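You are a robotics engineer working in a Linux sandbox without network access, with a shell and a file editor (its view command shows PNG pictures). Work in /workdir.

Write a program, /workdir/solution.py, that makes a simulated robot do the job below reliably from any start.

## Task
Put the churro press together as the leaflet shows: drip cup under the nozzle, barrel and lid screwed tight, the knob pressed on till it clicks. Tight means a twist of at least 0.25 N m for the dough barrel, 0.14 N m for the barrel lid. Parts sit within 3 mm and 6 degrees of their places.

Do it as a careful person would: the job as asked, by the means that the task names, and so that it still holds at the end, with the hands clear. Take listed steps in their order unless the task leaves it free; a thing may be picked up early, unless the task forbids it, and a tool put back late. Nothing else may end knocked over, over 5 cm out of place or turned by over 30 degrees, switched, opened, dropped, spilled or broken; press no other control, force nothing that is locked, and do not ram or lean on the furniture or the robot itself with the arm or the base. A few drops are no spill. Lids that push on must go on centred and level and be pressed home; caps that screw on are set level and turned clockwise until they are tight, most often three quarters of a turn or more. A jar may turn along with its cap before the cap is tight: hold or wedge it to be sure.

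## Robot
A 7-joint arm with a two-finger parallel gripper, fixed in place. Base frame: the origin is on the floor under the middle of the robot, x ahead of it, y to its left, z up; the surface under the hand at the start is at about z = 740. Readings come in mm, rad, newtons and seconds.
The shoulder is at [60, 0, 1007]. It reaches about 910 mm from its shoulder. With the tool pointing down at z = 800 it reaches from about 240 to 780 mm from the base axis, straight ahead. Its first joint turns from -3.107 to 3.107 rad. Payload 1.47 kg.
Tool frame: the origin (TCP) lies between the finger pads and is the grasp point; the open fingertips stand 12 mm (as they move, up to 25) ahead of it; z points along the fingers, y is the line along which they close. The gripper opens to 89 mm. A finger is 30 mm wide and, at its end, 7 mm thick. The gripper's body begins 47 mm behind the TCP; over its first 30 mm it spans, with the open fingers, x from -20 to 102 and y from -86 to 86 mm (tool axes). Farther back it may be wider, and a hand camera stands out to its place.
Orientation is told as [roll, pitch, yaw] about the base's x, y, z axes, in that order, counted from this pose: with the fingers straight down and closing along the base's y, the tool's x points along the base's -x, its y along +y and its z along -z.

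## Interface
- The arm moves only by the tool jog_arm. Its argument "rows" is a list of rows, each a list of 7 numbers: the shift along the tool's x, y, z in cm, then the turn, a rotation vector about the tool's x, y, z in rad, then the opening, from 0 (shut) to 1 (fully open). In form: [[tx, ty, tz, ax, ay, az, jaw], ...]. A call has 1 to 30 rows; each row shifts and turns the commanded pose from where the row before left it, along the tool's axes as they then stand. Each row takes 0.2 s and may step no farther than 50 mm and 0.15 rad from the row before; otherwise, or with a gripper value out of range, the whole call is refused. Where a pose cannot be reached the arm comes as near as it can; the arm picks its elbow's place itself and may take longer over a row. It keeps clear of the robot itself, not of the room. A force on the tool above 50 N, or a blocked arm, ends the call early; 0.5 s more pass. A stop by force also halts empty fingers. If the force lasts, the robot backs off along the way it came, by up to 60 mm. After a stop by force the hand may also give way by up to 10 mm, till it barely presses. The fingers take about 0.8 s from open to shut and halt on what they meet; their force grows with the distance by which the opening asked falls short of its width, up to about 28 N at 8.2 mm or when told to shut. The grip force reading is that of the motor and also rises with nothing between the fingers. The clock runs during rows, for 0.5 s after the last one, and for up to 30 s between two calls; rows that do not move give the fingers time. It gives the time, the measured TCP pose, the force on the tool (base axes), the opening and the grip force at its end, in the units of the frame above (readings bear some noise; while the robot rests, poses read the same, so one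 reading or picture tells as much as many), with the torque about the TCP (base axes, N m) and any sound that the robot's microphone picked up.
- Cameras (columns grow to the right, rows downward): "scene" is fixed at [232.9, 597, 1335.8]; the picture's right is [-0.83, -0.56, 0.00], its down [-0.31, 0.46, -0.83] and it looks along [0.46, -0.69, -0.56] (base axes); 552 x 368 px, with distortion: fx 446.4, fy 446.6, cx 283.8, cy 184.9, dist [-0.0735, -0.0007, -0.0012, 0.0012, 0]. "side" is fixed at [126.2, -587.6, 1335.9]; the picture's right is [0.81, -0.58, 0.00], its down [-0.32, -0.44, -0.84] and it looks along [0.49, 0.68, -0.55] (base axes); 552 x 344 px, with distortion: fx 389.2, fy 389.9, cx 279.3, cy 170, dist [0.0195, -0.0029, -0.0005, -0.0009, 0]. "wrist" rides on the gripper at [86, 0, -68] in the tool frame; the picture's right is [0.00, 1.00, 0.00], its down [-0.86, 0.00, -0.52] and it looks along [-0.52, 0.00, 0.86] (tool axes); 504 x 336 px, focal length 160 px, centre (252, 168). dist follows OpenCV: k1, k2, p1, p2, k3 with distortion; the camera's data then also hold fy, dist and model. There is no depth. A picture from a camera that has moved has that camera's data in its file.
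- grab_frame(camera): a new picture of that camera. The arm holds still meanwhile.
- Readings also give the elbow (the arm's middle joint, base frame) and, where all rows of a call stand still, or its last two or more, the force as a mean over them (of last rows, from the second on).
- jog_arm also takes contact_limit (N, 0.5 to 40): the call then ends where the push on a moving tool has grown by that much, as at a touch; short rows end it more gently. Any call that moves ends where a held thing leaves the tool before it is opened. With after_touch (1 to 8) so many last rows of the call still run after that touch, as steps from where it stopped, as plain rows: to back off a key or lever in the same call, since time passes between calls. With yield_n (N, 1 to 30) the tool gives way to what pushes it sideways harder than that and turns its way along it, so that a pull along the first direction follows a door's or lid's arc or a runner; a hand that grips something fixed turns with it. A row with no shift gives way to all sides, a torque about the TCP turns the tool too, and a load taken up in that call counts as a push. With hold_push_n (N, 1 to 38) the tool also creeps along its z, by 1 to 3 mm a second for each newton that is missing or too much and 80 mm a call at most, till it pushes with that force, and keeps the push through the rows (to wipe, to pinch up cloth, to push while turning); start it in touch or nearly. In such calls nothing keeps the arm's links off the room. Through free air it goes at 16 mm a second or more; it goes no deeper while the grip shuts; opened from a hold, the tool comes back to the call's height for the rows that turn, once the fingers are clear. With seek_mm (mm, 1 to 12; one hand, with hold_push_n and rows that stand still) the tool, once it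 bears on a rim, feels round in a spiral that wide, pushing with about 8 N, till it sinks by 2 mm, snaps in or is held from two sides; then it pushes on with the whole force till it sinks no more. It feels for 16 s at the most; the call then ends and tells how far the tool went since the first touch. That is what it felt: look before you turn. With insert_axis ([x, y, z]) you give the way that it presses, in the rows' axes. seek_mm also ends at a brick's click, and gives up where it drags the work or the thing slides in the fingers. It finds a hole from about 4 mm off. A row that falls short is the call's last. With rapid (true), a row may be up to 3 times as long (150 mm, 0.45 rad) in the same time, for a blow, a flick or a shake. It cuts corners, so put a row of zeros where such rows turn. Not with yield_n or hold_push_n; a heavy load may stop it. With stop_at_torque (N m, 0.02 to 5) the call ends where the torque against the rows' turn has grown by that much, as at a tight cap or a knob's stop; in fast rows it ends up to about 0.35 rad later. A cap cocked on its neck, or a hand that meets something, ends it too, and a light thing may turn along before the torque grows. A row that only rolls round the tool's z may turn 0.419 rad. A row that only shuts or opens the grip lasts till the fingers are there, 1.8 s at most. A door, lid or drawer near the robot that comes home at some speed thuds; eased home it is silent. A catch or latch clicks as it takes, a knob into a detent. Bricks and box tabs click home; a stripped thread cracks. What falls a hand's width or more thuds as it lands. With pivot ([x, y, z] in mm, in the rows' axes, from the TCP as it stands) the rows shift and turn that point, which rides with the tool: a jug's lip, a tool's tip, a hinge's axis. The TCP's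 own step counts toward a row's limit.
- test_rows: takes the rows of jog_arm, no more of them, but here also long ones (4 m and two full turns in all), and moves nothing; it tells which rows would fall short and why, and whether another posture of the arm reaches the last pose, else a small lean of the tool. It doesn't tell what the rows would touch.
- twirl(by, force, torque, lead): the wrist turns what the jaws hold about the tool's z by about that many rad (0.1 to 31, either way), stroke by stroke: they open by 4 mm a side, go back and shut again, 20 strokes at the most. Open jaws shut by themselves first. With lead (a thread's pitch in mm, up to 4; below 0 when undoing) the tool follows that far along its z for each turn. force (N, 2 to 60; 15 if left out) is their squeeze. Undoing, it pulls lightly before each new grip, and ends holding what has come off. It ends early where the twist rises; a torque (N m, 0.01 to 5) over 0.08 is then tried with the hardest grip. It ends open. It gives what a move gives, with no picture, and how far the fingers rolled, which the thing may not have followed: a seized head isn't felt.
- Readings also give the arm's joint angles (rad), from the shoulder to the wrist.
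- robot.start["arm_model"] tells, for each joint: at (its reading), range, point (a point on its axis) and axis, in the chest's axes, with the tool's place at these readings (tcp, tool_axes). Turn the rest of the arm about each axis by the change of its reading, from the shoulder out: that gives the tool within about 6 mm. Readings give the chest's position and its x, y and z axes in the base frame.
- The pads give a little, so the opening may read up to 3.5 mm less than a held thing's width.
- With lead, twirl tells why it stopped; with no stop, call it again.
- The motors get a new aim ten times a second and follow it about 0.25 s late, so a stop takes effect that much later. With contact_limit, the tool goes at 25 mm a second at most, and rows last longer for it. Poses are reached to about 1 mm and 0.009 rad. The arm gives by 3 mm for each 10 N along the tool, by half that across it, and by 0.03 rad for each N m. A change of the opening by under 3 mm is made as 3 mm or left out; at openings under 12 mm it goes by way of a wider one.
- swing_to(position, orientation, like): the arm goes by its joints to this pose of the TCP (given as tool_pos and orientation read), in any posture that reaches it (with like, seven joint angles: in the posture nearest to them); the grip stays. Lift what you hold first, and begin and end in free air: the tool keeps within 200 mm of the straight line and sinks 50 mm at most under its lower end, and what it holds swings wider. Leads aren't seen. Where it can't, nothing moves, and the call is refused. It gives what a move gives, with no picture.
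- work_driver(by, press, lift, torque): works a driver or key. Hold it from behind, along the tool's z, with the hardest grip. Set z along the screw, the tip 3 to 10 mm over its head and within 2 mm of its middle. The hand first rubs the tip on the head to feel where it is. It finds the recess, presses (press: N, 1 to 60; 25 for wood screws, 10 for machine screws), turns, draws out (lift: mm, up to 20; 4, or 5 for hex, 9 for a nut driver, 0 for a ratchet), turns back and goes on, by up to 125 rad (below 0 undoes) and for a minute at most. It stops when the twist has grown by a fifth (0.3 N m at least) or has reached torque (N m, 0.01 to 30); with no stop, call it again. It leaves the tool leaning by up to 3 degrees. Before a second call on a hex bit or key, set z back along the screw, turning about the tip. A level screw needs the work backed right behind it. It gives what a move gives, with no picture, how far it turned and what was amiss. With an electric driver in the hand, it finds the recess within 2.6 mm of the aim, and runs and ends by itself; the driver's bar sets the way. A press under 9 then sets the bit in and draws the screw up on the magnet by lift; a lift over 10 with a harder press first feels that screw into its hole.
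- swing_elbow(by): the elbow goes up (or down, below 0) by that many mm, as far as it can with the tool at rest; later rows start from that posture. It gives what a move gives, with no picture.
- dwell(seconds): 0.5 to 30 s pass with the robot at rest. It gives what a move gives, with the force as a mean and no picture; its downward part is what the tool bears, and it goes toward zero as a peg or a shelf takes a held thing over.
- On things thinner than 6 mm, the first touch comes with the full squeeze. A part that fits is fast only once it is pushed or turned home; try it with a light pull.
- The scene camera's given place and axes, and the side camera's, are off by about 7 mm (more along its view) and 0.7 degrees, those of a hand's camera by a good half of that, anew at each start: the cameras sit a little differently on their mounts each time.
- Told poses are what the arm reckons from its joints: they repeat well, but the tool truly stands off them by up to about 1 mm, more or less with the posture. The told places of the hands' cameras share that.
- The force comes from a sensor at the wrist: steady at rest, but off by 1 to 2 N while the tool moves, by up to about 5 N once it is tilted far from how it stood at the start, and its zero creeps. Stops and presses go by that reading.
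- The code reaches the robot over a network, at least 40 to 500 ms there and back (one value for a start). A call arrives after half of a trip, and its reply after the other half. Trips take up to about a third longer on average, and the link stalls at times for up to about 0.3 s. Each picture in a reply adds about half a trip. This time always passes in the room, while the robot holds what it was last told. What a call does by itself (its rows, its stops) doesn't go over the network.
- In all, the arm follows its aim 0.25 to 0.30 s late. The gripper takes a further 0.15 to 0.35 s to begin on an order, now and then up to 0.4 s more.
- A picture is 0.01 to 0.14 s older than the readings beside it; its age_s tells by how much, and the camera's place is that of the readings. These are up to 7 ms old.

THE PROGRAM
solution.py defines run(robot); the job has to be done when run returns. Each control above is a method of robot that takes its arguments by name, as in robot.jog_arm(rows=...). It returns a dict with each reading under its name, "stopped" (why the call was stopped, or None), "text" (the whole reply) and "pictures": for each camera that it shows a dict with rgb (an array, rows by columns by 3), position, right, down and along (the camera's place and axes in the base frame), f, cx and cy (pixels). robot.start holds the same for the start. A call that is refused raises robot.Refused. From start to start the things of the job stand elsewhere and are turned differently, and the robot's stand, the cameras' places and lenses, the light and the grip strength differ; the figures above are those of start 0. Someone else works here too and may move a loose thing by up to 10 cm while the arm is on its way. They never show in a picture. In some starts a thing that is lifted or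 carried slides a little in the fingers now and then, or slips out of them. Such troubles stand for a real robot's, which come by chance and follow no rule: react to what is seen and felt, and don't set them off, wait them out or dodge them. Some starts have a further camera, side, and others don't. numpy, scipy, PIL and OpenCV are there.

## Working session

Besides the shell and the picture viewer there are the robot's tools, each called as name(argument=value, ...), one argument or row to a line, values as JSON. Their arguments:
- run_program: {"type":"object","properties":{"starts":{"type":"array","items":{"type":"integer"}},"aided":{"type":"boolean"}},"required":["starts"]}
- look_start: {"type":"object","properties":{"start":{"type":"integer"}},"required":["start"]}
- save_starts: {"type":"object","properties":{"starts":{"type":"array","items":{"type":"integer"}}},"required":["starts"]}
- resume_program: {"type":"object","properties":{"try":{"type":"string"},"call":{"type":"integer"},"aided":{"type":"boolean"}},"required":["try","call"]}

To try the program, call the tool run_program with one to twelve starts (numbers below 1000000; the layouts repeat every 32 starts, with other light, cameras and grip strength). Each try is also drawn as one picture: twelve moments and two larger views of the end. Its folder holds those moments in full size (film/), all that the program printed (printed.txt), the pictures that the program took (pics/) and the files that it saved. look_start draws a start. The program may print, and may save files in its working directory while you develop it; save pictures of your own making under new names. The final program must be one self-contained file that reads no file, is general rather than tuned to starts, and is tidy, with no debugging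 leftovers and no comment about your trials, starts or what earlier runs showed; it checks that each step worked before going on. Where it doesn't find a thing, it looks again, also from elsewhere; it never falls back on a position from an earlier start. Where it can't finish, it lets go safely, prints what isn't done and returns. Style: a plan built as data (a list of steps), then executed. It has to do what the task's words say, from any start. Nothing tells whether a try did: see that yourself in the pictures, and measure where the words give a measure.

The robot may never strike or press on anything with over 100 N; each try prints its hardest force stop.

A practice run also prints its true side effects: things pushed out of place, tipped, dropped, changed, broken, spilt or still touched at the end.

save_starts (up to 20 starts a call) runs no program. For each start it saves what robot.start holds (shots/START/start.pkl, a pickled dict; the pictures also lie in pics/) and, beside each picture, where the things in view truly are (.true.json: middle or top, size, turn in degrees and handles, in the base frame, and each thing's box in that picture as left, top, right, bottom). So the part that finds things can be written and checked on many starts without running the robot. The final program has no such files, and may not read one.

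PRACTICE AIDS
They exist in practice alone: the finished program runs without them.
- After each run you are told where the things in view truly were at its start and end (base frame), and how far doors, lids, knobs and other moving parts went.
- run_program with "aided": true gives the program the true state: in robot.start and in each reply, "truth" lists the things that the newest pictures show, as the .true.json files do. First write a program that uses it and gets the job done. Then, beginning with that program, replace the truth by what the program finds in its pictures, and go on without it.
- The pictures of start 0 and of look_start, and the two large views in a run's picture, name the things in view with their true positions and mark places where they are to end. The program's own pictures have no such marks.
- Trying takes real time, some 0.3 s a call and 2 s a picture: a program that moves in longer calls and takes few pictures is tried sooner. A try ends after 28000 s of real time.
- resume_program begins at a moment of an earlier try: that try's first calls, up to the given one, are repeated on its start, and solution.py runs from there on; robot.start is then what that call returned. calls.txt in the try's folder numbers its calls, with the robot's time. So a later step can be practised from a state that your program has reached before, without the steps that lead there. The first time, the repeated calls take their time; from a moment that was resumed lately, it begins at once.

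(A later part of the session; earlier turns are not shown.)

```bash
cd /workdir && cat dev/src/4_arm.py
```

```text
# ------------------------------------------------------------------ moving

SHOULDER = np.array([60.0, 0.0, 1007.0])
WIDE = 88.7     # the gripper's full opening
GIVE = 0.29     # mm that the arm gives, at the least, for each newton along the tool


class Setback(Exception):
    """Something did not go as planned; the step may be tried again."""


def azimuth(point):
    return np.arctan2(point[1] - SHOULDER[1], point[0] - SHOULDER[0])


@dataclass(frozen=True)
class Stance:
    """A pose of the tool, fingers down. The camera is on the side it is facing; lean swings the tips that way."""
    p: np.ndarray
    facing: float
    lean: float = 0.0

    @property
    def frame(self):
        return Frame(self.p, turn(self.facing * UP) @ turn((0, -self.lean, 0)) @ np.diag([1.0, -1.0, -1.0]))

    @staticmethod
    def putting(point, place, facing, lean=0.0):
        """The stance that puts a point of the tool frame at a place."""
        return Stance(place - Stance(np.zeros(3), facing, lean).frame(point), facing, lean)

    def moved(self, shift):
        return replace(self, p=self.p + shift)

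    def toward(self, other, share):
        return Stance(self.p + share * (other.p - self.p), self.facing + share * (other.facing - self.facing),
                      self.lean + share * (other.lean - self.lean))

    def path(self, other, spacing):
        """Stances on the straight way to another, with no part of the hand going much farther than spacing between them."""
        way = length(other.p - self.p) + 100 * np.hypot(other.facing - self.facing, other.lean - self.lean)
        count = int(way / spacing) + 1
        return [self.toward(other, (k + 1) / count) for k in range(count)]

    def slack(self):
        """How much farther the arm could stretch."""
        frame = self.frame
        x, y, z = frame.local(SHOULDER) + (0, 0, 247)
        return 649 - np.hypot(z, np.hypot(x, y) - 76)

    def reachable(self):
        return 7 < self.slack() < 330 and abs(self.facing - azimuth(self.p)) < 2.3

    def drawn_in(self):
        """The nearest stance toward the robot that the arm can stretch to."""
        stance = self
        while stance.slack() < 9 and stance.p[0] > 300:
            stance = stance.moved(-4 * heading(azimuth(self.p)))
        return stance


class Arm:
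    """The robot's controls in terms of stances."""

    def __init__(self, robot):
        self.robot = robot
        self.clicked = False    # whether a click was heard since this was last cleared
        self.read(robot.start)
        self.jaw = min(self.opening, WIDE)
        self.rigs = [self.tool.inverse() @ camera_frame(robot.start["pictures"]["wrist"])]

    def read(self, reply):
        axes = Rotation.from_euler("xyz", reply["orientation"]).as_matrix() @ np.diag([-1.0, 1.0, -1.0])
        self.tool = Frame(np.array(reply["tool_pos"], float), axes)
        self.opening, self.joints = reply["opening"], reply["joint angles"]
        self.force = np.array(reply.get("mean force", reply["wrist_force"]), float)
        self.stopped = reply["stopped"]
        self.clicked |= bool(re.search("heard:.*(snap|click)", reply["text"]))

    @property
    def stance(self):
        rough = self.joints[0] - self.joints[6]
        facing = np.arctan2(self.tool.R[0, 1], -self.tool.R[1, 1])
        return Stance(self.tool.p, rough + wrap(facing - rough), np.arcsin(self.tool.R[2, 0]))

    def look(self):
        """A view of the hand camera. Each one adds to what is known of that camera's told pose on the tool."""
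        picture = self.robot.grab_frame(camera="wrist")["pictures"]["wrist"]
        self.rigs.append(self.tool.inverse() @ camera_frame(picture))
        rig = Frame(np.mean([rig.p for rig in self.rigs], 0), Rotation.from_matrix([rig.R for rig in self.rigs]).mean().as_matrix())
        view = View(picture, rig, self.opening)
        self.tool = view.tool
        return view

    def jog(self, steps, **options):
        """Runs steps (shift in mm and turn, both in the tool's axes) till they end or one is stopped."""
        rows = [[*(float(mm) / 10 for mm in step[:3]), *map(float, step[3:]), self.jaw / WIDE] for step in steps]
        for first in range(0, len(rows), 30):
            self.read(self.robot.jog_arm(rows=rows[first:first + 30], **options))
            if self.stopped:
                return

    def steps(self, goal, pace):
        start = self.stance
        swing = np.hypot(goal.facing - start.facing, goal.lean - start.lean)
        count = int(max(length(goal.p - start.p) / pace, swing / 0.12)) + 1
        frames = [self.tool] + [start.toward(goal, (k + 1) / count).frame for k in range(count)]
        changes = [a.inverse() @ b for a, b in zip(frames, frames[1:])]
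        return [np.r_[change.p, Rotation.from_matrix(change.R).as_rotvec()] for change in changes]

    def move(self, goal, pace=35.0):
        """Goes straight to a stance through free air."""
        for _ in range(3):
            self.jog(self.steps(goal, pace) + [np.zeros(6)])
            if self.stopped:
                raise Setback(f"the arm was stopped: {self.stopped}")
            if length(self.tool.p - goal.p) < 4:
                return
        raise Setback("the arm did not get where it was sent")

    def settle(self, goal, point=(0, 0, 0), within=0.8):
        """Trims the pose till a point of the tool frame is right over the place it has in the goal."""
        for _ in range(4):
            miss = goal.frame(point) - self.tool(point)
            askew = Rotation.from_matrix(self.tool.R.T @ goal.frame.R).as_rotvec()
            if length(miss[:2]) < within and abs(miss[2]) < 1 and length(askew) < 0.016:
                return
            askew *= 0.8 * (length(askew) > 0.013)
            gain = 0.6 if length(miss) < 1.5 else 1.0
            self.jog([np.r_[gain * miss @ self.tool.R - np.cross(askew, point), askew], np.zeros(6)])
            if self.stopped:
                raise Setback(f"the arm was stopped: {self.stopped}")

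    def feel(self, shift, pace=2.0, limit=4.0):
        """Shifts the tool slowly; True if it met something on the way."""
        count = int(length(shift) / pace) + 1
        self.jog([np.r_[shift @ self.tool.R / count, 0, 0, 0]] * count, contact_limit=limit)
        if self.stopped and "as much as was asked" not in self.stopped:
            raise Setback(f"the arm was stopped: {self.stopped}")
        return bool(self.stopped)

    def press(self, force, rows=5, **options):
        """Pushes straight down."""
        self.jog([np.zeros(6)] * rows, hold_push_n=force, insert_axis=(-UP @ self.tool.R).tolist(), **options)

    def press_till_click(self, limit):
        """Pushes down harder and harder, up to a limit, and eases off again."""
        down, depth = np.r_[-UP @ self.tool.R, 0, 0, 0], 0.0
        while not self.clicked and self.force[2] < limit - 3 and depth < 60:
            step = min(GIVE * (limit - self.force[2]), 6)
            self.jog([step / 2 * down] * 2 + [np.zeros(6)] * 2)
            depth += step
            if self.stopped:
                return
        self.jog([-depth / 5 * down] * 5)

    def grip(self, opening):
        self.jaw = min(opening, WIDE)
        self.jog([np.zeros(6)])

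    def tighten(self, torque, lead):
        """Turns what is between the fingers clockwise, stroke by stroke; True if the twist rose to the torque."""
        for _ in range(3):
            self.read(self.robot.twirl(by=16, force=25, torque=torque, lead=lead))
            self.jaw = min(self.opening, WIDE)
            if self.stopped:
                break
        return "torque" in (self.stopped or "")

    def unwind(self, goal):
        """Swings to a stance with the elbow up and the other joints near the middle of their ranges."""
        angles = Rotation.from_matrix(goal.frame.R @ np.diag([-1.0, 1.0, -1.0])).as_euler("xyz")
        self.read(self.robot.swing_to(position=goal.p.tolist(), orientation=angles.tolist(), like=[0, 0, 0, 1.6, 0, 1.6, 0]))
```

```bash
cd /workdir && sed -n 1,430p dev/src/5_job.py
```

```text
# ------------------------------------------------------------------ what is where

@dataclass(frozen=True)
class Part:
    """A part of the press."""
    name: str
    shape: Shape
    width: float            # where it is gripped
    hold: float             # height of the fingertips over its underside
    waist: float            # height over its underside at which it is gripped when it has fallen over
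    home: float             # height of its underside over the table, in the finished press
    entry: float            # the same, where it begins to meet what it goes into or over
    guide: str = "stand"    # the thing that it is lined up with
    squeeze: float = 0.0    # the opening asked for when gripping
    torque: float = 0.0     # N m, for a part that is screwed on
    fitted: Shape = None    # how it looks in the press, if some of it is hidden there


WORK_AREA = ((380, -560), (860, 560))
MOUNT_DOUBT = np.diag([2, 2, 2, 1, 1, 0.5])


def around(point, radius):
    return point[:2] - radius, point[:2] + radius


def top_of(things):
    return max(thing.pose(thing.shape.skin())[:, 2].max() for thing in things)


class Scene:
    """What is known of the things on the table, and how the hand gets about among them to look."""

    def __init__(self, robot, parts):
        self.arm, self.sight = Arm(robot), Sight()
        self.stand = Thing("stand", STAND)
        self.things = {part.name: Thing(part.name, part.shape) for part in parts} | {"stand": self.stand}
        self.trays, self.leaflet = [], None
        self.measured = False   # whether the stand was measured from close by since it last moved
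        self.mounted = []       # the things that were seen in their places on the stand
        self.placed = None      # the thing that was put there last, till it is seen in its place
        self.held = None        # the thing in the fingers...
        self.grip = None        # ...and its pose in the tool frame
        self.misread = None     # by how much the pictures show it too high

    def known(self):
        return [thing for thing in self.things.values() if thing.pose is not None]

    def obstacles(self):
        return self.known() + self.trays + [self.leaflet] * bool(self.leaflet)

    def press(self):
        """The stand and all that is on it."""
        return [self.stand, *self.mounted] + [self.placed] * bool(self.placed)

    def loose(self):
        return [thing for thing in self.things.values() if thing not in (self.held, *self.press())]

    def floor(self, place):
        """The height of the table at a place, or of the floor of a tray that stands there."""
        size = TRAY.solids[0].spans[1, :2]
        return TABLE + TRAY_FLOOR * any((np.abs(tray.pose.local(place)[:2]) < size).all() for tray in self.trays)

    # ---- keeping clear

    def outline(self, opening):
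        """Points all over the hand, in the tool frame."""
        return np.vstack([solid.skin() for solid in (*HAND_BODY, *fingers(opening))])

    def clearance(self, stances, opening, ignore=()):
        """For each stance, how near the hand and what it holds come to anything else."""
        points = self.outline(opening)
        if self.held:
            points = np.vstack([points, self.grip(self.held.shape.skin())])
        cloud = np.stack([stance.frame(points) for stance in stances])
        gaps = np.full(cloud.shape[:2], 40.0)
        for thing in self.obstacles():
            if thing is not self.held and thing not in ignore:
                skin = thing.pose(thing.shape.skin())
                near = ((cloud > skin.min(0) - 40) & (cloud < skin.max(0) + 40)).all(-1)
                gaps[near] = np.minimum(gaps[near], thing.distance(cloud[near]))
        return gaps.min(1)

    def roomiest(self, options, opening, ignore=(), facing=0.0):
        """Of lists of stances, a reachable one that leaves most room, leaning little and facing outward if it can."""
        rated = []
        for stances in options:
            if all(stance.reachable() for stance in stances):
                room, first = self.clearance(stances, opening, ignore).min(), stances[0]
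                awkward = 3 * abs(first.facing - azimuth(first.p) - facing) + 30 * abs(first.lean)
                rated.append((min(room, 22) - awkward - 50 * (room < 1), room, stances))
        _, room, stances = max(rated, key=lambda entry: entry[0], default=(0, 0, None))
        if room < 1:
            raise Setback("there is no room for the hand")
        return stances

    def routes(self, start, goal):
        """Ways from one stance to another, as lists of corners, the lowest first."""
        lowest = max(start.p[2], goal.p[2])
        if not self.held and length((goal.p - start.p)[:2]) > 70:
            # Things may have been moved, so the empty hand keeps above all of them.
            lowest = max(lowest, TABLE + PLUNGER.height + 40, *(top_of([thing]) + 40 for thing in self.known()))
        if lowest == max(start.p[2], goal.p[2]) and (self.held or length((goal.p - start.p)[:2]) <= 70) \
                or min(start.p[2], goal.p[2]) > lowest - 5:
            yield [goal]
        for height, inward in product(np.arange(lowest, max(lowest + 1, 1150), 25), (0, 80)):
            over = [end.moved((height - end.p[2]) * UP).drawn_in() for end in (start, goal)]
            middle = over[0].toward(over[1], 0.5)
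            yield [over[0], *[middle.moved(-inward * heading(azimuth(middle.p)))] * bool(inward), over[1], goal]

    def travel(self, goal, opening=None):
        """Goes to a stance by the lowest way that keeps clear of everything."""
        start = self.arm.stance
        widest = max(self.arm.opening, opening or 0)
        wanted = min(18, *self.clearance([start, goal], widest)) - 2
        room, route = -np.inf, None
        for corners in self.routes(start, goal):
            path = [stance for a, b in zip([start] + corners, corners) for stance in a.path(b, 14)]
            if min(stance.slack() for stance in path) > min(4, start.slack() - 1):
                gap = self.clearance(path, widest).min()
                if gap > room + 1 or gap >= wanted:
                    room, route = gap, corners
                if gap >= wanted:
                    break
        if room < min(wanted, 4):
            raise Setback("there is no clear way")
        for corner in route:
            if corner is goal and opening:
                self.arm.jaw = opening
            if corner is goal or len(self.arm.stance.path(corner, 3)) > 1:
                self.arm.move(corner, 30.0 if self.held else 45.0)

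    def rise(self, by):
        self.arm.move(self.arm.stance.moved(by * UP).drawn_in(), 12.0)

    # ---- looking

    def look(self):
        view = self.arm.look()
        if self.held:
            self.held.pose = view.tool @ self.grip
        return view

    def overview(self, x=570.0):
        """Three pictures that cover the table."""
        views = []
        for y in sorted((-190.0, 0.0, 190.0), reverse=self.arm.tool.p[1] > 0):
            self.travel(Stance(np.array([x, y, 985.0]), 0.0, 0.34), WIDE)
            views.append(self.look())
        return views

    def find(self, things, views=None, fallen=False):
        """Searches the whole table for things, looking again from elsewhere while any is missing."""
        for x in (570.0, 480.0, 620.0):
            views = views or self.overview(x)
            self.trays = [Thing("tray", TRAY, pose) for pose in self.sight.guesses(views, TRAY, TABLE, WORK_AREA, 2)]
            for thing in things:
                thing.pose = None
            things = [thing for thing in things if not self.sight.search(views, thing, self.known(), WORK_AREA, fallen)]
            if not things:
                return
            views, fallen = None, True

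    def refresh(self, view):
        """Checks on the loose things in a view; searches for those that are no longer where they were."""
        lost = [thing for thing in self.loose() if thing.pose is not None
                and self.in_plain_view(view, thing) and not self.sight.confirm([view], thing, self.known())]
        if lost:
            self.find(lost)

    def in_plain_view(self, view, thing):
        points = thing.pose(thing.shape.solids[0].face())
        near = length(thing.pose.p - view.told.p) < 360
        return near and self.sight.visible(view, thing, points, self.known()).mean() > 0.7

    def ground(self, view, thing):
        """One picture tells height poorly, so a thing seen at about the height of its support is set right on it."""
        bottom = thing.pose(thing.shape.skin())[:, 2].min()
        gap = min((self.floor(thing.pose.p) - bottom, TABLE + thing.shape.rest - bottom), key=abs)
        if abs(gap) < 3:
            thing.pose = Frame(thing.pose.p + gap * UP, thing.pose.R)
            self.sight.fit([view], {thing: ON_LEVEL}, self.known())

    def track_press(self, views, close=False):
        """Checks that the stand is where it was, as one body with its parts; only close views refine its pose."""
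        before, solids = self.stand.pose, STAND.solids
        for thing in self.mounted:
            seat = before.inverse() @ thing.pose
            solids += tuple(Mapped(solid, seat.R, seat.p) for solid in thing.shape.solids)
        body = Thing("press", replace(STAND, solids=solids, shiny=True), before)
        others = [thing for thing in self.known() if thing not in (self.stand, *self.mounted)]
        if not (self.sight.confirm(views, body, others) or self.sight.search(views, body, others, around(before.p, 130))):
            if self.sight.support(views, body, others) > 0.25 and self.measured:
                return
            self.measured = False
            raise Setback("the stand is not where it was")
        moved = length((body.pose.p - before.p)[:2]) > 9 or abs(wrap(body.pose.yaw - before.yaw)) > 0.07
        if moved or close:
            self.shift_press(Frame.upright((*body.pose.p[:2], TABLE), body.pose.yaw))
        if moved:
            self.measured = False
            raise Setback("the stand has moved")

    def shift_press(self, pose):
        change = pose @ self.stand.pose.inverse()
        for thing in self.press():
            thing.pose = change @ thing.pose


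# ------------------------------------------------------------------ picking up and putting down

LEANS = (0.0, 0.12, 0.24, 0.36, 0.5)


class Handling(Scene):
    """Takes things in the fingers and lets go of them."""

    def grasps(self, part, leans):
        """The ways to take an upright part from above: for each, the stances at the grasp and over it."""
        thing = self.things[part.name]
        facings = azimuth(thing.pose.p) + np.arange(-2.2, 2.21, 0.2)
        if part.shape.period:
            facings = thing.pose.yaw + PI * np.arange(-2, 3)
        elif part.shape is RING and abs(thing.pose.p[2] - TABLE - RING.rest) < 4:
            # It lies on two blocks that run across its tray; the fingertips pass outside them.
            tray = min(self.trays, key=lambda tray: length(tray.pose.p - thing.pose.p))
            facings = tray.pose.yaw + PI / 2 + PI * np.arange(-2, 2)
        for facing, lean in product(facings, leans):
            tips = thing.pose.p + (part.hold + 15 * np.sin(abs(lean))) * UP
            grasp = Stance.putting((0, 0, fingertip(part.squeeze or part.width)), tips, facing, lean)
            yield [grasp, grasp.moved((part.shape.height - part.hold + 14) * UP)]

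    def take(self, part, grasps):
        """Goes to a part, looking on the way, and grips it by the best of the ways that grasps() gives."""
        thing, opening = self.things[part.name], part.width + 22
        for _ in range(4):
            grasp, hover = self.roomiest(grasps(), opening, [thing])
            if self.arm.tool.p[2] > 900 or length(self.arm.tool.p - hover.p) > 60:
                self.travel(replace(hover, lean=min(abs(hover.lean), 0.3)).moved(max(0, 945 - hover.p[2]) * UP).drawn_in(), opening)
                before = thing.pose
                self.refresh(self.look())
                if thing.pose is None or abs(thing.pose.tilt - before.tilt) > 0.1:
                    break
                grasp, hover = self.roomiest(grasps(), opening, [thing])
            self.travel(hover, opening)
            before, view = thing.pose, self.look()
            if not self.sight.confirm([view], thing, self.known()):
                self.rise(70)
            elif length(thing.pose.p - before.p) < 6:
                self.ground(view, thing)
                change = thing.pose @ before.inverse()
                return self.clasp(part, Stance(change(grasp.p), grasp.facing + change.yaw, grasp.lean))
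        raise Setback(f"the {part.name} is not where it was seen")

    def clasp(self, part, grasp):
        """Goes down round a part, grips it and lifts it a little."""
        thing = self.things[part.name]
        self.arm.settle(grasp.moved((self.arm.tool.p[2] - grasp.p[2]) * UP))
        if self.arm.feel((grasp.p[2] - self.arm.tool.p[2]) * UP, 4.0, 5.0) and self.arm.tool.p[2] > grasp.p[2] + 3:
            raise Setback(f"the fingers met something over the {part.name}")
        self.arm.settle(grasp)
        self.arm.grip(part.squeeze)
        if not part.squeeze and not self.spans(part):
            raise Setback(f"the fingers did not close on the {part.name}")
        if not part.shape.period and thing.pose.tilt < 0.1:
            thing.pose = Frame.upright(thing.pose.p, grasp.facing)
        self.held, grip = thing, self.arm.tool.inverse() @ thing.pose
        self.grip = Frame(grip.p * (1, 0, 1), grip.R) if thing.pose.tilt < 0.1 else grip
        self.misread = None
        self.rise(25)
        if not self.still_held(part):
            raise Setback(f"the {part.name} did not come up with the hand")

    def pick(self, part, leans=LEANS):
        """Takes a part upright in the fingers, wherever it is."""
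        thing = self.things[part.name]
        if thing.pose is None:
            self.find([thing], fallen=True)
        for _ in range(4):
            if thing.pose is None:
                raise Setback(f"the {part.name} is not found")
            if thing.pose.tilt < 0.15:
                thing.pose = Frame.upright(thing.pose.p, thing.pose.yaw)
                return self.take(part, lambda: self.grasps(part, leans))
            self.turn_up(part)
        raise Setback(f"the {part.name} does not stay upright")

    def spans(self, part):
        """Whether the shut fingers stand as far apart as the part is wide."""
        return -5 < self.arm.opening - part.width < 3

    def still_held(self, part):
        """Whether the fingers have the part: by a picture, or else by their opening unless they squash it."""
        return self.measure_grip(self.look()) or not part.squeeze and self.spans(part)

    def measure_grip(self, view):
        """Finds how the held thing lies between the pads, where it may have slid down or swung; False if it isn't seen."""
        x, y, z = view.tool.R.T
        pads = view.tool((0, 0, fingertip(self.arm.opening) - 5))
        nothing = np.zeros(3)
        swing = np.r_[np.cross(y, self.held.pose.p - pads) / 100, y]
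        steady = np.array([np.r_[3 * np.cross(UP, y), nothing], np.r_[0.3 * y, nothing], np.zeros(6),
                           np.r_[nothing, 0.1 * x], 3 * swing, np.r_[nothing, 0.3 * z]])
        sliding = steady + np.diag([0, 0, 2, 0, 0, 0])
        seen = replace(self.held)
        if seen.shape is RING:
            narrowing = np.diag([1, (self.arm.opening - 1.5) / (2 * RING.solids[0].radius), 1])
            seen.shape = replace(RING, solids=(Mapped(RING.solids[0], narrowing),))
        others = [thing for thing in self.known() if thing is not self.held]
        if not self.sight.confirm([view], seen, others, sliding, [-slid * UP for slid in (0, 3, 6, 10, 14)]):
            return False
        # One picture tells a change of height better than the height itself, which is known from the pick.
        higher = seen.pose.p[2] - self.held.pose.p[2]
        if self.misread is None:
            self.misread = higher if higher > -1.8 else 0.0
        slid = self.misread - higher if self.misread - higher > 1.1 else 0.0
        seen.pose = Frame(seen.pose.p - (higher + slid) * UP, seen.pose.R)
        self.sight.fit([view], {seen: steady}, others)
        self.held.pose, self.grip = seen.pose, view.tool.inverse() @ seen.pose
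        return True

    def carrying(self, place, facing):
        """The stance that holds the thing upright with its underside at a place."""
        axis = self.grip.R[:, 2]
        return Stance.putting(self.grip.p, place, facing, np.arctan2(axis[0], -axis[2]))

    def underside(self):
        """Height over the table of the held thing."""
        return self.arm.tool(self.grip.p)[2] - TABLE

    def let_go(self, by=12.0):
        self.held.pose, self.held = self.arm.tool @ self.grip, None
        self.arm.grip(self.arm.opening + by)

    def put_down(self, lean):
        """Sets the held thing on a free spot of the table, with the hand at a lean."""
        skin = self.grip(self.held.shape.skin())
        spots = [np.array([x, y, TABLE]) for x in (470.0, 430.0) for y in np.arange(-300, 301, 100)]
        spots = [spot for spot in spots if min(thing.distance(spot) for thing in self.obstacles() if thing is not self.held) > 55]
        options = []
        for spot, side in product(sorted(spots, key=lambda spot: length(spot - self.arm.tool.p))[:4], (0, -1.2, 1.2, -2, 2)):
            stance = Stance.putting(skin.mean(0), spot, azimuth(spot) + side, lean)
            stance = stance.moved((TABLE + 4 - stance.frame(skin)[:, 2].min()) * UP)
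            options.append([stance, stance.moved(60 * UP)])
        low, high = self.roomiest(options, self.arm.opening + 16)
        self.rise(length(skin).max() - 20)
        self.travel(high.moved(max(0, self.arm.tool.p[2] - high.p[2]) * UP))
        self.arm.move(high, 20.0)
        self.measure_grip(self.look())
        bottom = self.held.pose(self.held.shape.skin())[:, 2].min()
        self.arm.move(self.arm.stance.moved((TABLE + 6 - bottom) * UP), 10.0)
        self.arm.feel(-10 * UP, 1.2, 3.0)
        thing = self.held
        self.let_go(16)
        self.rise(top_of([thing]) - self.arm.tool.p[2] + 60)

    def righting(self, part):
        """The level axes about which the fallen part can be turned toward upright, and by how much at one go."""
        pose = self.things[part.name].pose
        hinge = np.cross(pose.R[:, 2], UP)
        if length(hinge) < 0.2 and pose.tilt > PI / 2:
            return [heading(azimuth(pose.p) + angle) for angle in np.arange(0, PI, 0.4)], PI / 2
        if part.shape.period and abs(hinge @ pose.R[:, 0]) > 0.7 * length(hinge):
            # The fingers don't open as wide as the handle is long, so from its side it goes by way of its end.
            return [pose.R[:, 2]], PI / 2
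        return [hinge], pose.tilt if pose.tilt < 2 else pose.tilt - PI / 2

    def tipping_grasps(self, part, righting):
        """The ways to take a fallen part such that the hand stays off the table before and after turning it."""
        thing, hand = self.things[part.name], self.outline(part.width + 22)
        hinges, angle = righting(part)
        waist, skin = thing.pose(part.waist * UP), thing.pose(thing.shape.skin())
        for depth in (12, 8, 4, 1):
            options = []
            for hinge, turns, lean in product(hinges, range(-2, 3), np.arange(-1.2, 1.21, 0.08)):
                facing = np.arctan2(hinge[1], hinge[0]) + PI / 2 + PI * turns
                grasp = Stance.putting((0, 0, fingertip(part.width) - depth), waist, facing, lean)
                after = replace(grasp, lean=lean + angle * (-1) ** turns)
                lowest = min(grasp.frame(hand)[:, 2].min() - self.floor(waist),
                             after.frame(hand)[:, 2].min() - after.frame(grasp.frame.local(skin))[:, 2].min())
                if (lowest > 1 and abs(after.lean) < 1.4 and grasp.reachable()
                        and thing.distance(grasp.frame(hand)).min() > 4 and self.clearance([grasp], part.width + 22)[0] > 2):
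                    options.append([grasp, grasp.moved((skin[:, 2].max() - waist[2] + depth + 22) * UP)])
            if options:
                return options
        return []

    def turn_up(self, part, righting=None):
        """Turns a fallen part toward upright, by about a quarter turn at the most, and sets it down on the table."""
        thing, righting = self.things[part.name], righting or self.righting
        self.take(part, lambda: self.tipping_grasps(part, righting))
        hinges, angle = righting(part)
        sense = 1 if len(hinges) > 1 and self.arm.stance.lean < 0 else -1
        if len(hinges) == 1:
            sense = np.sign(hinges[0] @ self.arm.tool.R[:, 1])
        self.put_down(self.arm.stance.lean + sense * angle)
        self.view_from_above(thing)

    def view_from_above(self, thing):
        """Measures a loose thing from two sides, however it lies."""
        middle, views = thing.pose(thing.shape.height / 2 * UP), []
        for side in (-1.0, 1.0):
            facing = azimuth(middle) + side
            options = [[Stance(np.r_[middle[:2], top_of([thing]) + lift] - 25 * heading(facing), facing).drawn_in()]
                       for lift in (75, 120, 180, 260)]
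            self.travel(self.roomiest(options, WIDE)[0], WIDE)
            views.append(self.look())
        if not self.sight.confirm(views, thing, self.known(), ANYHOW):
            thing.pose = None
            self.sight.search(views, thing, self.known(), around(middle, 120), fallen=True)


# ------------------------------------------------------------------ the steps of the work

COLLAR_TOP = TABLE + STAND.height
THREAD_PITCH, THREAD_DEPTH = 3.0, 6.0
STRAIGHT = 0.04     # the most that a part may be tilted on its way in
# The hand has to lean to get under the collar: the side of the camera, and the leans along the cup's way.
CUP_STYLES = ((1, (0.3, 0.3, 0.3, 0.3)), (-1, (0.0, 0.15, -0.05, -0.27)), (-1, (0.0, 0.15, -0.05, -0.22)))


class Job(Handling):
    """The skills that the plan calls on. Each can be begun again after a setback."""

    def survey(self):
        """Finds everything, and on the way the true place of the camera on the hand."""
        self.arm.unwind(Stance(np.array([520.0, 0.0, 1020.0]), 0.0))
        views = self.overview()
```

```bash
cd /workdir && sed -n 431,860p dev/src/5_job.py
```

```text
        self.sight.find_mount(views)
        foot = self.sight.guesses(views, LEAFLET_FOOT, TABLE, ((650, -300), (950, 300)), 1)[0]
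        self.leaflet = Thing("leaflet", LEAFLET, foot @ Frame(np.zeros(3), turn((0, LEAFLET_LEAN, 0))))
        self.find([self.stand, *sorted(self.loose(), key=lambda thing: -thing.shape.solids[0].skin().max())], views)
        if self.stand.pose is None:
            raise Setback("the stand is not found")
        self.sight.fit(views, {thing: RESTING for thing in self.known()}, mount=MOUNT_DOUBT)

    def measure_stand(self):
        """Measures the stand from three sides, which also places the camera more exactly."""
        if self.measured:
            return
        top, views = np.r_[self.stand.pose.p[:2], top_of(self.press())], []
        for facing in azimuth(top) + np.array([-1.5, 0, 1.5]):
            options = [[Stance(top + lift * UP + 25 * heading(facing), facing).drawn_in()] for lift in (52, 75, 100, 180)]
            self.travel(self.roomiest(options, self.arm.opening)[0])
            views.append(self.look())
            self.track_press(views[-1:], close=True)
        self.track_press(views, close=True)
        if len(self.press()) == 1:
            self.sight.fit(views, {self.stand: ON_LEVEL}, self.known(), mount=MOUNT_DOUBT)
        self.measured = True

    # ---- lining up and checking

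    def seat(self, part, height=None):
        """The place on the press's axis, as the part's guide shows it, at a height over the table."""
        return np.r_[self.things[part.guide].pose.p[:2], TABLE + (part.home if height is None else height)]

    def look_at_work(self):
        """Takes a picture and checks on the press in it, and on the thing in the fingers."""
        view = self.look()
        if not self.measure_grip(view):
            raise Setback(f"the {self.held.name} is not in the fingers as it should be")
        self.track_press([view])

    def present(self, part):
        """Fetches a part and lines it up just over its entry."""
        if self.held is None:
            tips = self.seat(part, part.entry + part.hold + 12)
            self.pick(part, [lean for lean in LEANS if Stance.putting(
                (0, 0, fingertip(part.width)), tips + 15 * lean * UP, azimuth(tips), lean).reachable()])
        facings = azimuth(self.stand.pose.p) + np.arange(-2, 2.1, 0.5)
        if part.shape.period:
            facings = self.stand.pose.yaw + PI / 2 + PI * np.arange(-2, 2)
        hover = self.roomiest([[self.carrying(self.seat(part, part.entry + 7), facing)] for facing in facings],
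                              self.arm.opening, self.press())[0]
        aside = 18 * UP - 22 * heading(hover.facing) + 30 * heading(hover.facing + PI / 2) * bool(part.shape.period)
        self.travel(hover.moved(aside).drawn_in())
        self.look_at_work()
        self.arm.move(self.carrying(self.seat(part, part.entry + 7), hover.facing), 10.0)
        self.line_up(part, part.entry + 3)

    def line_up(self, part, height):
        """Puts the held part upright on the press's axis, at a height."""
        self.measure_grip(self.look())
        facing = self.arm.stance.facing
        if part.shape.period:
            facing += wrap(self.stand.pose.yaw + PI / 2 - self.held.pose.yaw, PI)
        self.arm.settle(self.carrying(self.seat(part, height), facing), self.grip.p, 0.6)

    def lower(self, part, height):
        """Lowers the held part till it rests on something; True if it stands straight there at about the given height."""
        for level, pace in ((part.entry - 6, 1.2), (height + 5, 4.0), (height - 3, 1.2)):
            level = max(level, height - 3)
            if self.underside() > level + 0.5 and self.arm.feel((level - self.underside()) * UP, pace):
                break
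        if part.torque and self.underside() < height + 2.5:
            self.arm.press(6)
        if part.torque or self.underside() > height + 2:
            self.measure_grip(self.look())
        return self.underside() < height + 2 and self.held.pose.tilt < STRAIGHT

    def insert(self, part, height):
        """Lowers the held part to a height, feeling for the way in where it catches."""
        for spiral in (3, 5, 7, 7):
            if self.lower(part, height):
                return
            if self.held.pose.tilt < STRAIGHT:
                self.arm.press(8, seek_mm=spiral)
                if self.lower(part, height):
                    return
            self.rise(7)
            self.line_up(part, self.underside())
        raise Setback(f"the {part.name} does not go in")

    def release(self, part, by):
        """Leaves the held part on the press."""
        self.placed = self.held
        self.let_go(by)
        self.placed.shape = part.fitted or part.shape

    def rise_clear(self):
        """Goes up till the fingertips are over the press."""
        self.rise(max(5, top_of(self.press()) + 8 - self.arm.tool((0, 0, fingertip(self.arm.opening)))[2]))

    def overlook(self, part, side):
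        """A view of a part's place in the press: from above, or for the cup from in front or behind."""
        top = np.r_[self.stand.pose.p[:2], top_of(self.press()) + 42]
        spots, facings = ((-35, 0), (-35, 30)), azimuth(top) + side + np.arange(-1, 1.1, 0.5)
        if part.shape is CUP:
            spots, facings = ((78 - 20 * abs(side), -45 + 25 * abs(side)), (40, 0)), self.stand.pose.yaw + PI * np.arange(-2, 3)
        options = [[Stance(top + lift * UP + ahead * heading(facing), facing).drawn_in()]
                   for facing, (ahead, lift) in product(facings, spots)]
        self.travel(self.roomiest(options, WIDE, facing=side)[0], WIDE)
        view = self.look()
        self.track_press([view], close=part.shape is not CUP and not side)
        return view

    def inspect(self, part):
        """Looks for a part on the press, from further sides unless it is seen in its place; True if it is there."""
        thing, views = self.things[part.name], []
        yaw = thing.pose.yaw if thing.pose and not part.shape.period else self.stand.pose.yaw + PI / 2
        freedom, shifts = np.diag([2, 2, 3, 3, 3, 3]), [up * UP for up in np.arange(0, part.entry - part.home + 6, 6)]
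        if part.shape is CUP:
            freedom, shifts = ON_LEVEL, [way * self.stand.pose.R[:, 0] for way in range(0, 70, 8)]
        thing.shape, self.placed = part.fitted or part.shape, thing
        for side in (0, 1.2, -1.2):
            thing.pose = Frame.upright(self.seat(part), yaw)
            views.append(self.overlook(part, side))
            thing.pose = Frame.upright(self.seat(part), yaw)
            seen = self.sight.confirm(views, thing, self.known(), freedom, shifts if side else shifts[:1])
            if seen and self.sits(part, part.home):
                thing.pose = Frame.upright(np.r_[thing.pose(part.shape.height * UP)[:2], TABLE + part.home], thing.pose.yaw)
                self.sight.fit(views, {thing: ON_LEVEL}, self.known())
                return True
        if not seen:
            thing.shape, thing.pose, self.placed = part.shape, None, None
        return False

    def sits(self, part, height):
        """Whether the part was last seen straight on the press's axis, at a height."""
        pose = self.things[part.name].pose
        miss = pose.p - self.seat(part, height)
        askew = abs(wrap(pose.yaw - self.stand.pose.yaw - PI / 2, PI)) if part.shape.period else 0
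        return length(miss[:2]) < 4 and -4.5 < miss[2] < 2.8 and max(pose.tilt, askew) < 0.08

    def check(self, part):
        if not self.inspect(part):
            raise Setback(f"the {part.name} is not in its place")
        self.mounted, self.placed = self.mounted + [self.placed], None

    def take_off(self, part):
        """Treats a part that sits amiss on the press as a loose one, to be picked up again."""
        self.things[part.name].shape, self.placed = part.shape, None

    def recover(self, part):
        """After a setback: gets the hand clear and finds out where the stand and the part are now."""
        thing = self.things[part.name] if part else None
        dropped = self.held and not self.still_held(part)
        if dropped:
            self.held = None
        if not self.held:
            self.arm.grip(self.arm.opening + 14)
        self.rise(30)
        if self.stand.pose is None:
            return
        near = dropped and length((thing.pose.p - self.stand.pose.p)[:2]) < 130
        if dropped:
            thing.pose = None
        self.measure_stand()
        if near or self.placed:
            self.inspect(part)
        if part and self.held and self.held.pose.tilt > 0.5:
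            self.put_down(self.arm.stance.lean)

    # ---- the cup

    def cup_way(self, part, side, leans):
        """Stances to set the cup down on the plate, then to push it in; side 1 has the camera toward the collar."""
        stand = self.stand.pose
        facing = azimuth(stand.p) + wrap(stand.yaw + PI * (side > 0) - azimuth(stand.p))
        tips = stand((60, 0, part.home + part.hold + 15 * leans[0]))
        way = [Stance.putting((0, 0, fingertip(part.width)), tips, facing, leans[0])]
        for away, lean in zip((95, 58, 25.5), leans[1:]):
            way.append(Stance.putting((15 * side, 0, fingertip(20)), stand((away, 0, part.home + 12)), facing, lean))
        return way

    def cup_style(self, part):
        """The one of CUP_STYLES that leaves the hand most room; None if none will do."""
        cup, rated = self.things[part.name], []
        for style in CUP_STYLES:
            way = self.cup_way(part, *style)
            if all(stance.reachable() for stance in way):
                tight = min(*self.clearance(way[:1], part.width + 12, [cup]), *self.clearance(way[1:], 20, [cup]))
                room = self.clearance(way, part.width + 12, [self.stand, cup]).min()
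                if tight > 2.5 and room > 7:
                    rated.append((tight + min(room, 20), style))
        return max(rated, default=(0, None))[1]

    def workable(self, part):
        """Whether the arm gets at the top of the press and at the cup's way in."""
        top = self.stand.pose.p + 295 * UP
        return Stance(top, azimuth(top)).reachable() and self.cup_style(part) is not None

    def shortest_slide(self, part):
        """The least shift of the stand, clear of other things, after which it is workable."""
        stand, origin = self.stand, self.stand.pose
        obstacles = [thing for thing in self.obstacles() if thing is not stand]
        skin = origin(STAND.skin())
        gap = min(8, *(thing.distance(skin).min() for thing in obstacles)) - 1
        try:
            for way, angle in product(np.arange(15, 200, 5), (0, 0.4, -0.4, 0.8, -0.8, 1.3, -1.3)):
                shift = -way * heading(azimuth(origin.p) + angle)
                swept = skin + np.linspace(0, 1, 6)[:, None, None] * shift
                stand.pose = Frame(origin.p + shift * (1 - 6 / way), origin.R)
                if min(thing.distance(swept).min() for thing in obstacles) >= gap and self.workable(part):
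                    return shift
            raise Setback("there is no place for the stand within reach")
        finally:
            stand.pose = origin

    def make_room(self, part):
        """Slides the stand by its collar, as little as will do, if the arm can't do the work where it stands."""
        if self.workable(part):
            return
        if self.held:
            self.put_down(self.arm.stance.lean)
        shift, origin = self.shortest_slide(part), self.stand.pose
        grasps = [Stance(origin(88 * UP), origin.yaw + PI / 2 + PI * turns) for turns in range(-2, 2)]
        grasp, hover = self.roomiest([[grasp, grasp.moved(35 * UP)] for grasp in grasps], WIDE, [self.stand])
        self.travel(hover, WIDE)
        self.track_press([self.look()])
        self.measured = False
        if self.arm.feel(grasp.p - self.arm.tool.p, 4.0, 5.0):
            raise Setback("the fingers met something over the collar")
        self.arm.grip(0)
        if abs(self.arm.opening - 2 * STAND.solids[1].radius) > 3:
            raise Setback("the fingers did not close on the collar")
        self.arm.move(self.arm.stance.moved(shift + 1.5 * UP), 3.0)
        self.arm.grip(WIDE)
        self.shift_press(Frame(origin.p + shift, origin.R))
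        self.rise(45)
        self.measure_stand()
        if not self.workable(part):
            raise Setback("the stand is still out of reach")

    def set_on_plate(self, part, way):
        """Fetches the cup and sets it down in front of the rails."""
        self.take_off(part)
        if not self.held:
            self.pick(part, [way[0].lean])
        for height in (STAND.height + 10, part.home + 22):
            self.travel(self.carrying(self.stand.pose((74, 0, height)), way[0].facing))
            self.look_at_work()
        self.arm.move(self.carrying(self.stand.pose((60, 0, part.home + 5)), way[0].facing), 8.0)
        self.arm.feel(-5.5 * UP, 1.2)
        self.release(part, 12)
        self.arm.move(way[1], 8.0)

    def push_cup(self, way, beyond):
        """Pushes the cup along the rails with the fingertips, so far beyond the end of its way."""
        front = self.stand.pose.R[:, 0]
        self.arm.grip(20)
        self.travel(way[1])
        try:
            self.arm.move(way[2], 5.0)
            self.arm.move(way[2].toward(way[3], 0.7), 4.0)
            self.arm.settle(way[3].moved(6 * front), (0, 0, fingertip(20)))
            self.arm.feel(way[3].frame((0, 0, fingertip(20))) - beyond * front - self.arm.tool((0, 0, fingertip(20))), 1.0, 3.0)
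        finally:
            self.arm.move(way[2], 10.0)

    def slide_in(self, part):
        """Slides the cup under the collar; it can't be pulled back from there, so it is eased up to its place."""
        self.make_room(part)
        cup, way, beyond = self.things[part.name], self.cup_way(part, *self.cup_style(part)), 0.0
        if not (self.placed and abs(self.stand.pose.local(cup.pose.p)[1]) < 6):
            self.set_on_plate(part, way)
        for _ in range(3):
            self.push_cup(way, beyond)
            self.inspect(part)
            short = self.stand.pose.local(cup.pose.p)[0] if self.placed else 0
            if short < 1.6:
                break
            beyond += min(short - 0.3, 2.5)
        self.check(part)

    # ---- the parts on the press's axis

    def drop_in(self, part):
        """Lets a flat part go in the mouth of the collar, with the fingertips just over the rim."""
        if not self.placed:
            self.present(part)
            tips = self.arm.tool((0, 0, fingertip(self.arm.opening)))[2] - 15 * abs(self.arm.stance.lean)
            self.arm.feel((COLLAR_TOP + 0.7 - tips) * UP, 1.2)
            self.release(part, part.width + 9 - self.arm.opening)
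            self.rise(20)
        elif not self.sits(part, part.home):
            self.coax(part)
        self.check(part)

    def coax(self, part):
        """Nudges a flat part that hangs on the collar's rim into the mouth, then taps it down."""
        axis, off = self.seat(part, 0), (self.placed.pose.p - self.seat(part)) * (1, 1, 0)
        facing = azimuth(axis) + wrap(np.arctan2(off[1], off[0]) + PI / 2 - azimuth(axis), PI)
        over = Stance.putting((0, 0, fingertip(18)), axis + (STAND.height + 30) * UP, facing)
        self.arm.grip(18)
        if length(off) > 3:
            outward = off / length(off)
            self.travel(over.moved((length(off) + 50) * outward))
            self.arm.feel(-29 * UP, 2.0)
            self.arm.feel(-(length(off) + 9) * outward, 1.5)
            self.rise(29)
        for quarter in (0, -np.sign(facing - azimuth(axis)) * PI / 2):
            self.travel(replace(over, facing=facing + quarter))
            self.arm.feel((part.home + part.shape.height - STAND.height - 30) * UP, 2.0, 3.0)
            self.arm.move(replace(over, facing=facing + quarter), 10.0)

    def lower_in(self, part):
        """Lowers a part all the way to its place and lets go."""
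        if not (self.placed and self.sits(part, part.home)):
            self.take_off(part)
            self.present(part)
            self.insert(part, part.home)
            self.release(part, 18)
            self.rise_clear()
        self.check(part)

    def screw_on(self, part):
        """Sets a part level on its thread and turns it till it is tight."""
        if not (self.placed and any(self.sits(part, part.home + up) for up in np.linspace(0, THREAD_DEPTH, 3))):
            self.take_off(part)
            self.present(part)
            self.insert(part, part.home + THREAD_DEPTH)
            self.release(part, 12)
            tips = self.seat(part, self.placed.pose.p[2] - TABLE + max(part.hold, 8))
            level = Stance.putting((0, 0, fingertip(part.width)), tips, self.arm.stance.facing)
        else:
            tips = self.seat(part, self.placed.pose.p[2] - TABLE + max(part.hold, 8))
            level = Stance.putting((0, 0, fingertip(part.width)), tips, azimuth(tips))
            self.travel(level.moved(55 * UP).drawn_in(), part.width + 14)
        self.arm.move(level, 5.0)
        self.arm.settle(level)
        tight = self.arm.tighten(part.torque, THREAD_PITCH)
        self.rise_clear()
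        if not tight:
            raise Setback(f"the {part.name} did not come tight")
        self.check(part)

    def snap_on(self, part):
        """Sets the knob on the rod and presses it with the shut fingers till it clicks."""
        if not (self.placed and self.sits(part, part.home + 1)):
            self.take_off(part)
            self.present(part)
            self.arm.clicked = False
            self.insert(part, part.home + 2)
            self.release(part, 16)
            self.rise_clear()
        if not self.arm.clicked:
            top = self.seat(part, part.home + 2 + part.shape.height)
            stance = Stance.putting((0, 0, fingertip(0)), top + 6 * UP, azimuth(top))
            self.arm.grip(0)
            self.travel(stance)
            self.arm.settle(stance)
            if self.arm.feel(-13 * UP, 1.2):
                self.arm.press_till_click(48)
            self.arm.move(stance.moved(6 * UP), 6.0)
        if not self.arm.clicked:
            raise Setback(f"the {part.name} did not click")
        self.check(part)

    def withdraw(self):
        """Puts down what the hand still holds and takes it well away from the press."""
        if self.held:
            self.put_down(self.arm.stance.lean)
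        self.travel(Stance(np.array([480.0, 0.0, 1060.0]), 0.0), WIDE)


# ------------------------------------------------------------------ the plan

@dataclass(frozen=True)
class Step:
    what: str
    skill: object
    part: Part = None


TRIES = 6
PLAN = [
    Step("find the parts", Job.survey),
    Step("measure the stand", Job.measure_stand),
    Step("slide the drip cup under the collar", Job.slide_in,
         Part("drip cup", CUP, width=56, hold=2.5, waist=11, home=14, entry=14, fitted=replace(CUP, shiny=True))),
    Step("put the star nozzle into the collar", Job.drop_in,
         Part("star nozzle", NOZZLE, width=49, hold=8, waist=15, home=60, entry=94)),
    Step("lay the sealing ring on the nozzle", Job.drop_in,
         Part("sealing ring", RING, width=49, hold=-0.7, waist=3, home=78, entry=94, squeeze=37.5, fitted=SUNK_RING)),
    Step("screw the dough barrel tight", Job.screw_on,
         Part("dough barrel", BARREL, width=49, hold=78, waist=55, home=84, entry=94, torque=0.35)),
    Step("put the plunger into the barrel", Job.lower_in,
         Part("plunger", PLUNGER, width=10, hold=118, waist=62, home=84, entry=194, guide="dough barrel", fitted=ROD)),
    Step("screw the barrel lid tight", Job.screw_on,
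         Part("barrel lid", LID, width=58, hold=2.5, waist=9.5, home=183.5, entry=250, guide="dough barrel", torque=0.2)),
    Step("put the cross handle on the rod", Job.lower_in,
         Part("cross handle", HANDLE, width=22, hold=2.5, waist=9, home=224, entry=250, guide="barrel lid")),
    Step("press the top knob on till it clicks", Job.snap_on,
         Part("top knob", KNOB, width=26, hold=3, waist=15, home=242, entry=250, guide="cross handle")),
]


def carry_out(job, step, troubles):
    """Does a step, sorting things out and beginning it again after a setback; True once it has worked."""
    for attempt in range(TRIES):
        try:
            if attempt:
                job.recover(step.part)
            step.skill(job, *[step.part] * bool(step.part))
            return True
        except troubles as trouble:
            print(f"While trying to {step.what}: {trouble}")
    return False


def run(robot):
    job, troubles = Job(robot, [step.part for step in PLAN if step.part]), (Setback, robot.Refused)
    for number, step in enumerate(PLAN):
        if not carry_out(job, step, troubles):
            print("Not done: " + "; ".join(left.what for left in PLAN[number:]))
            break
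    try:
        job.withdraw()
    except troubles as trouble:
        print(f"While taking the hand away: {trouble}")
```

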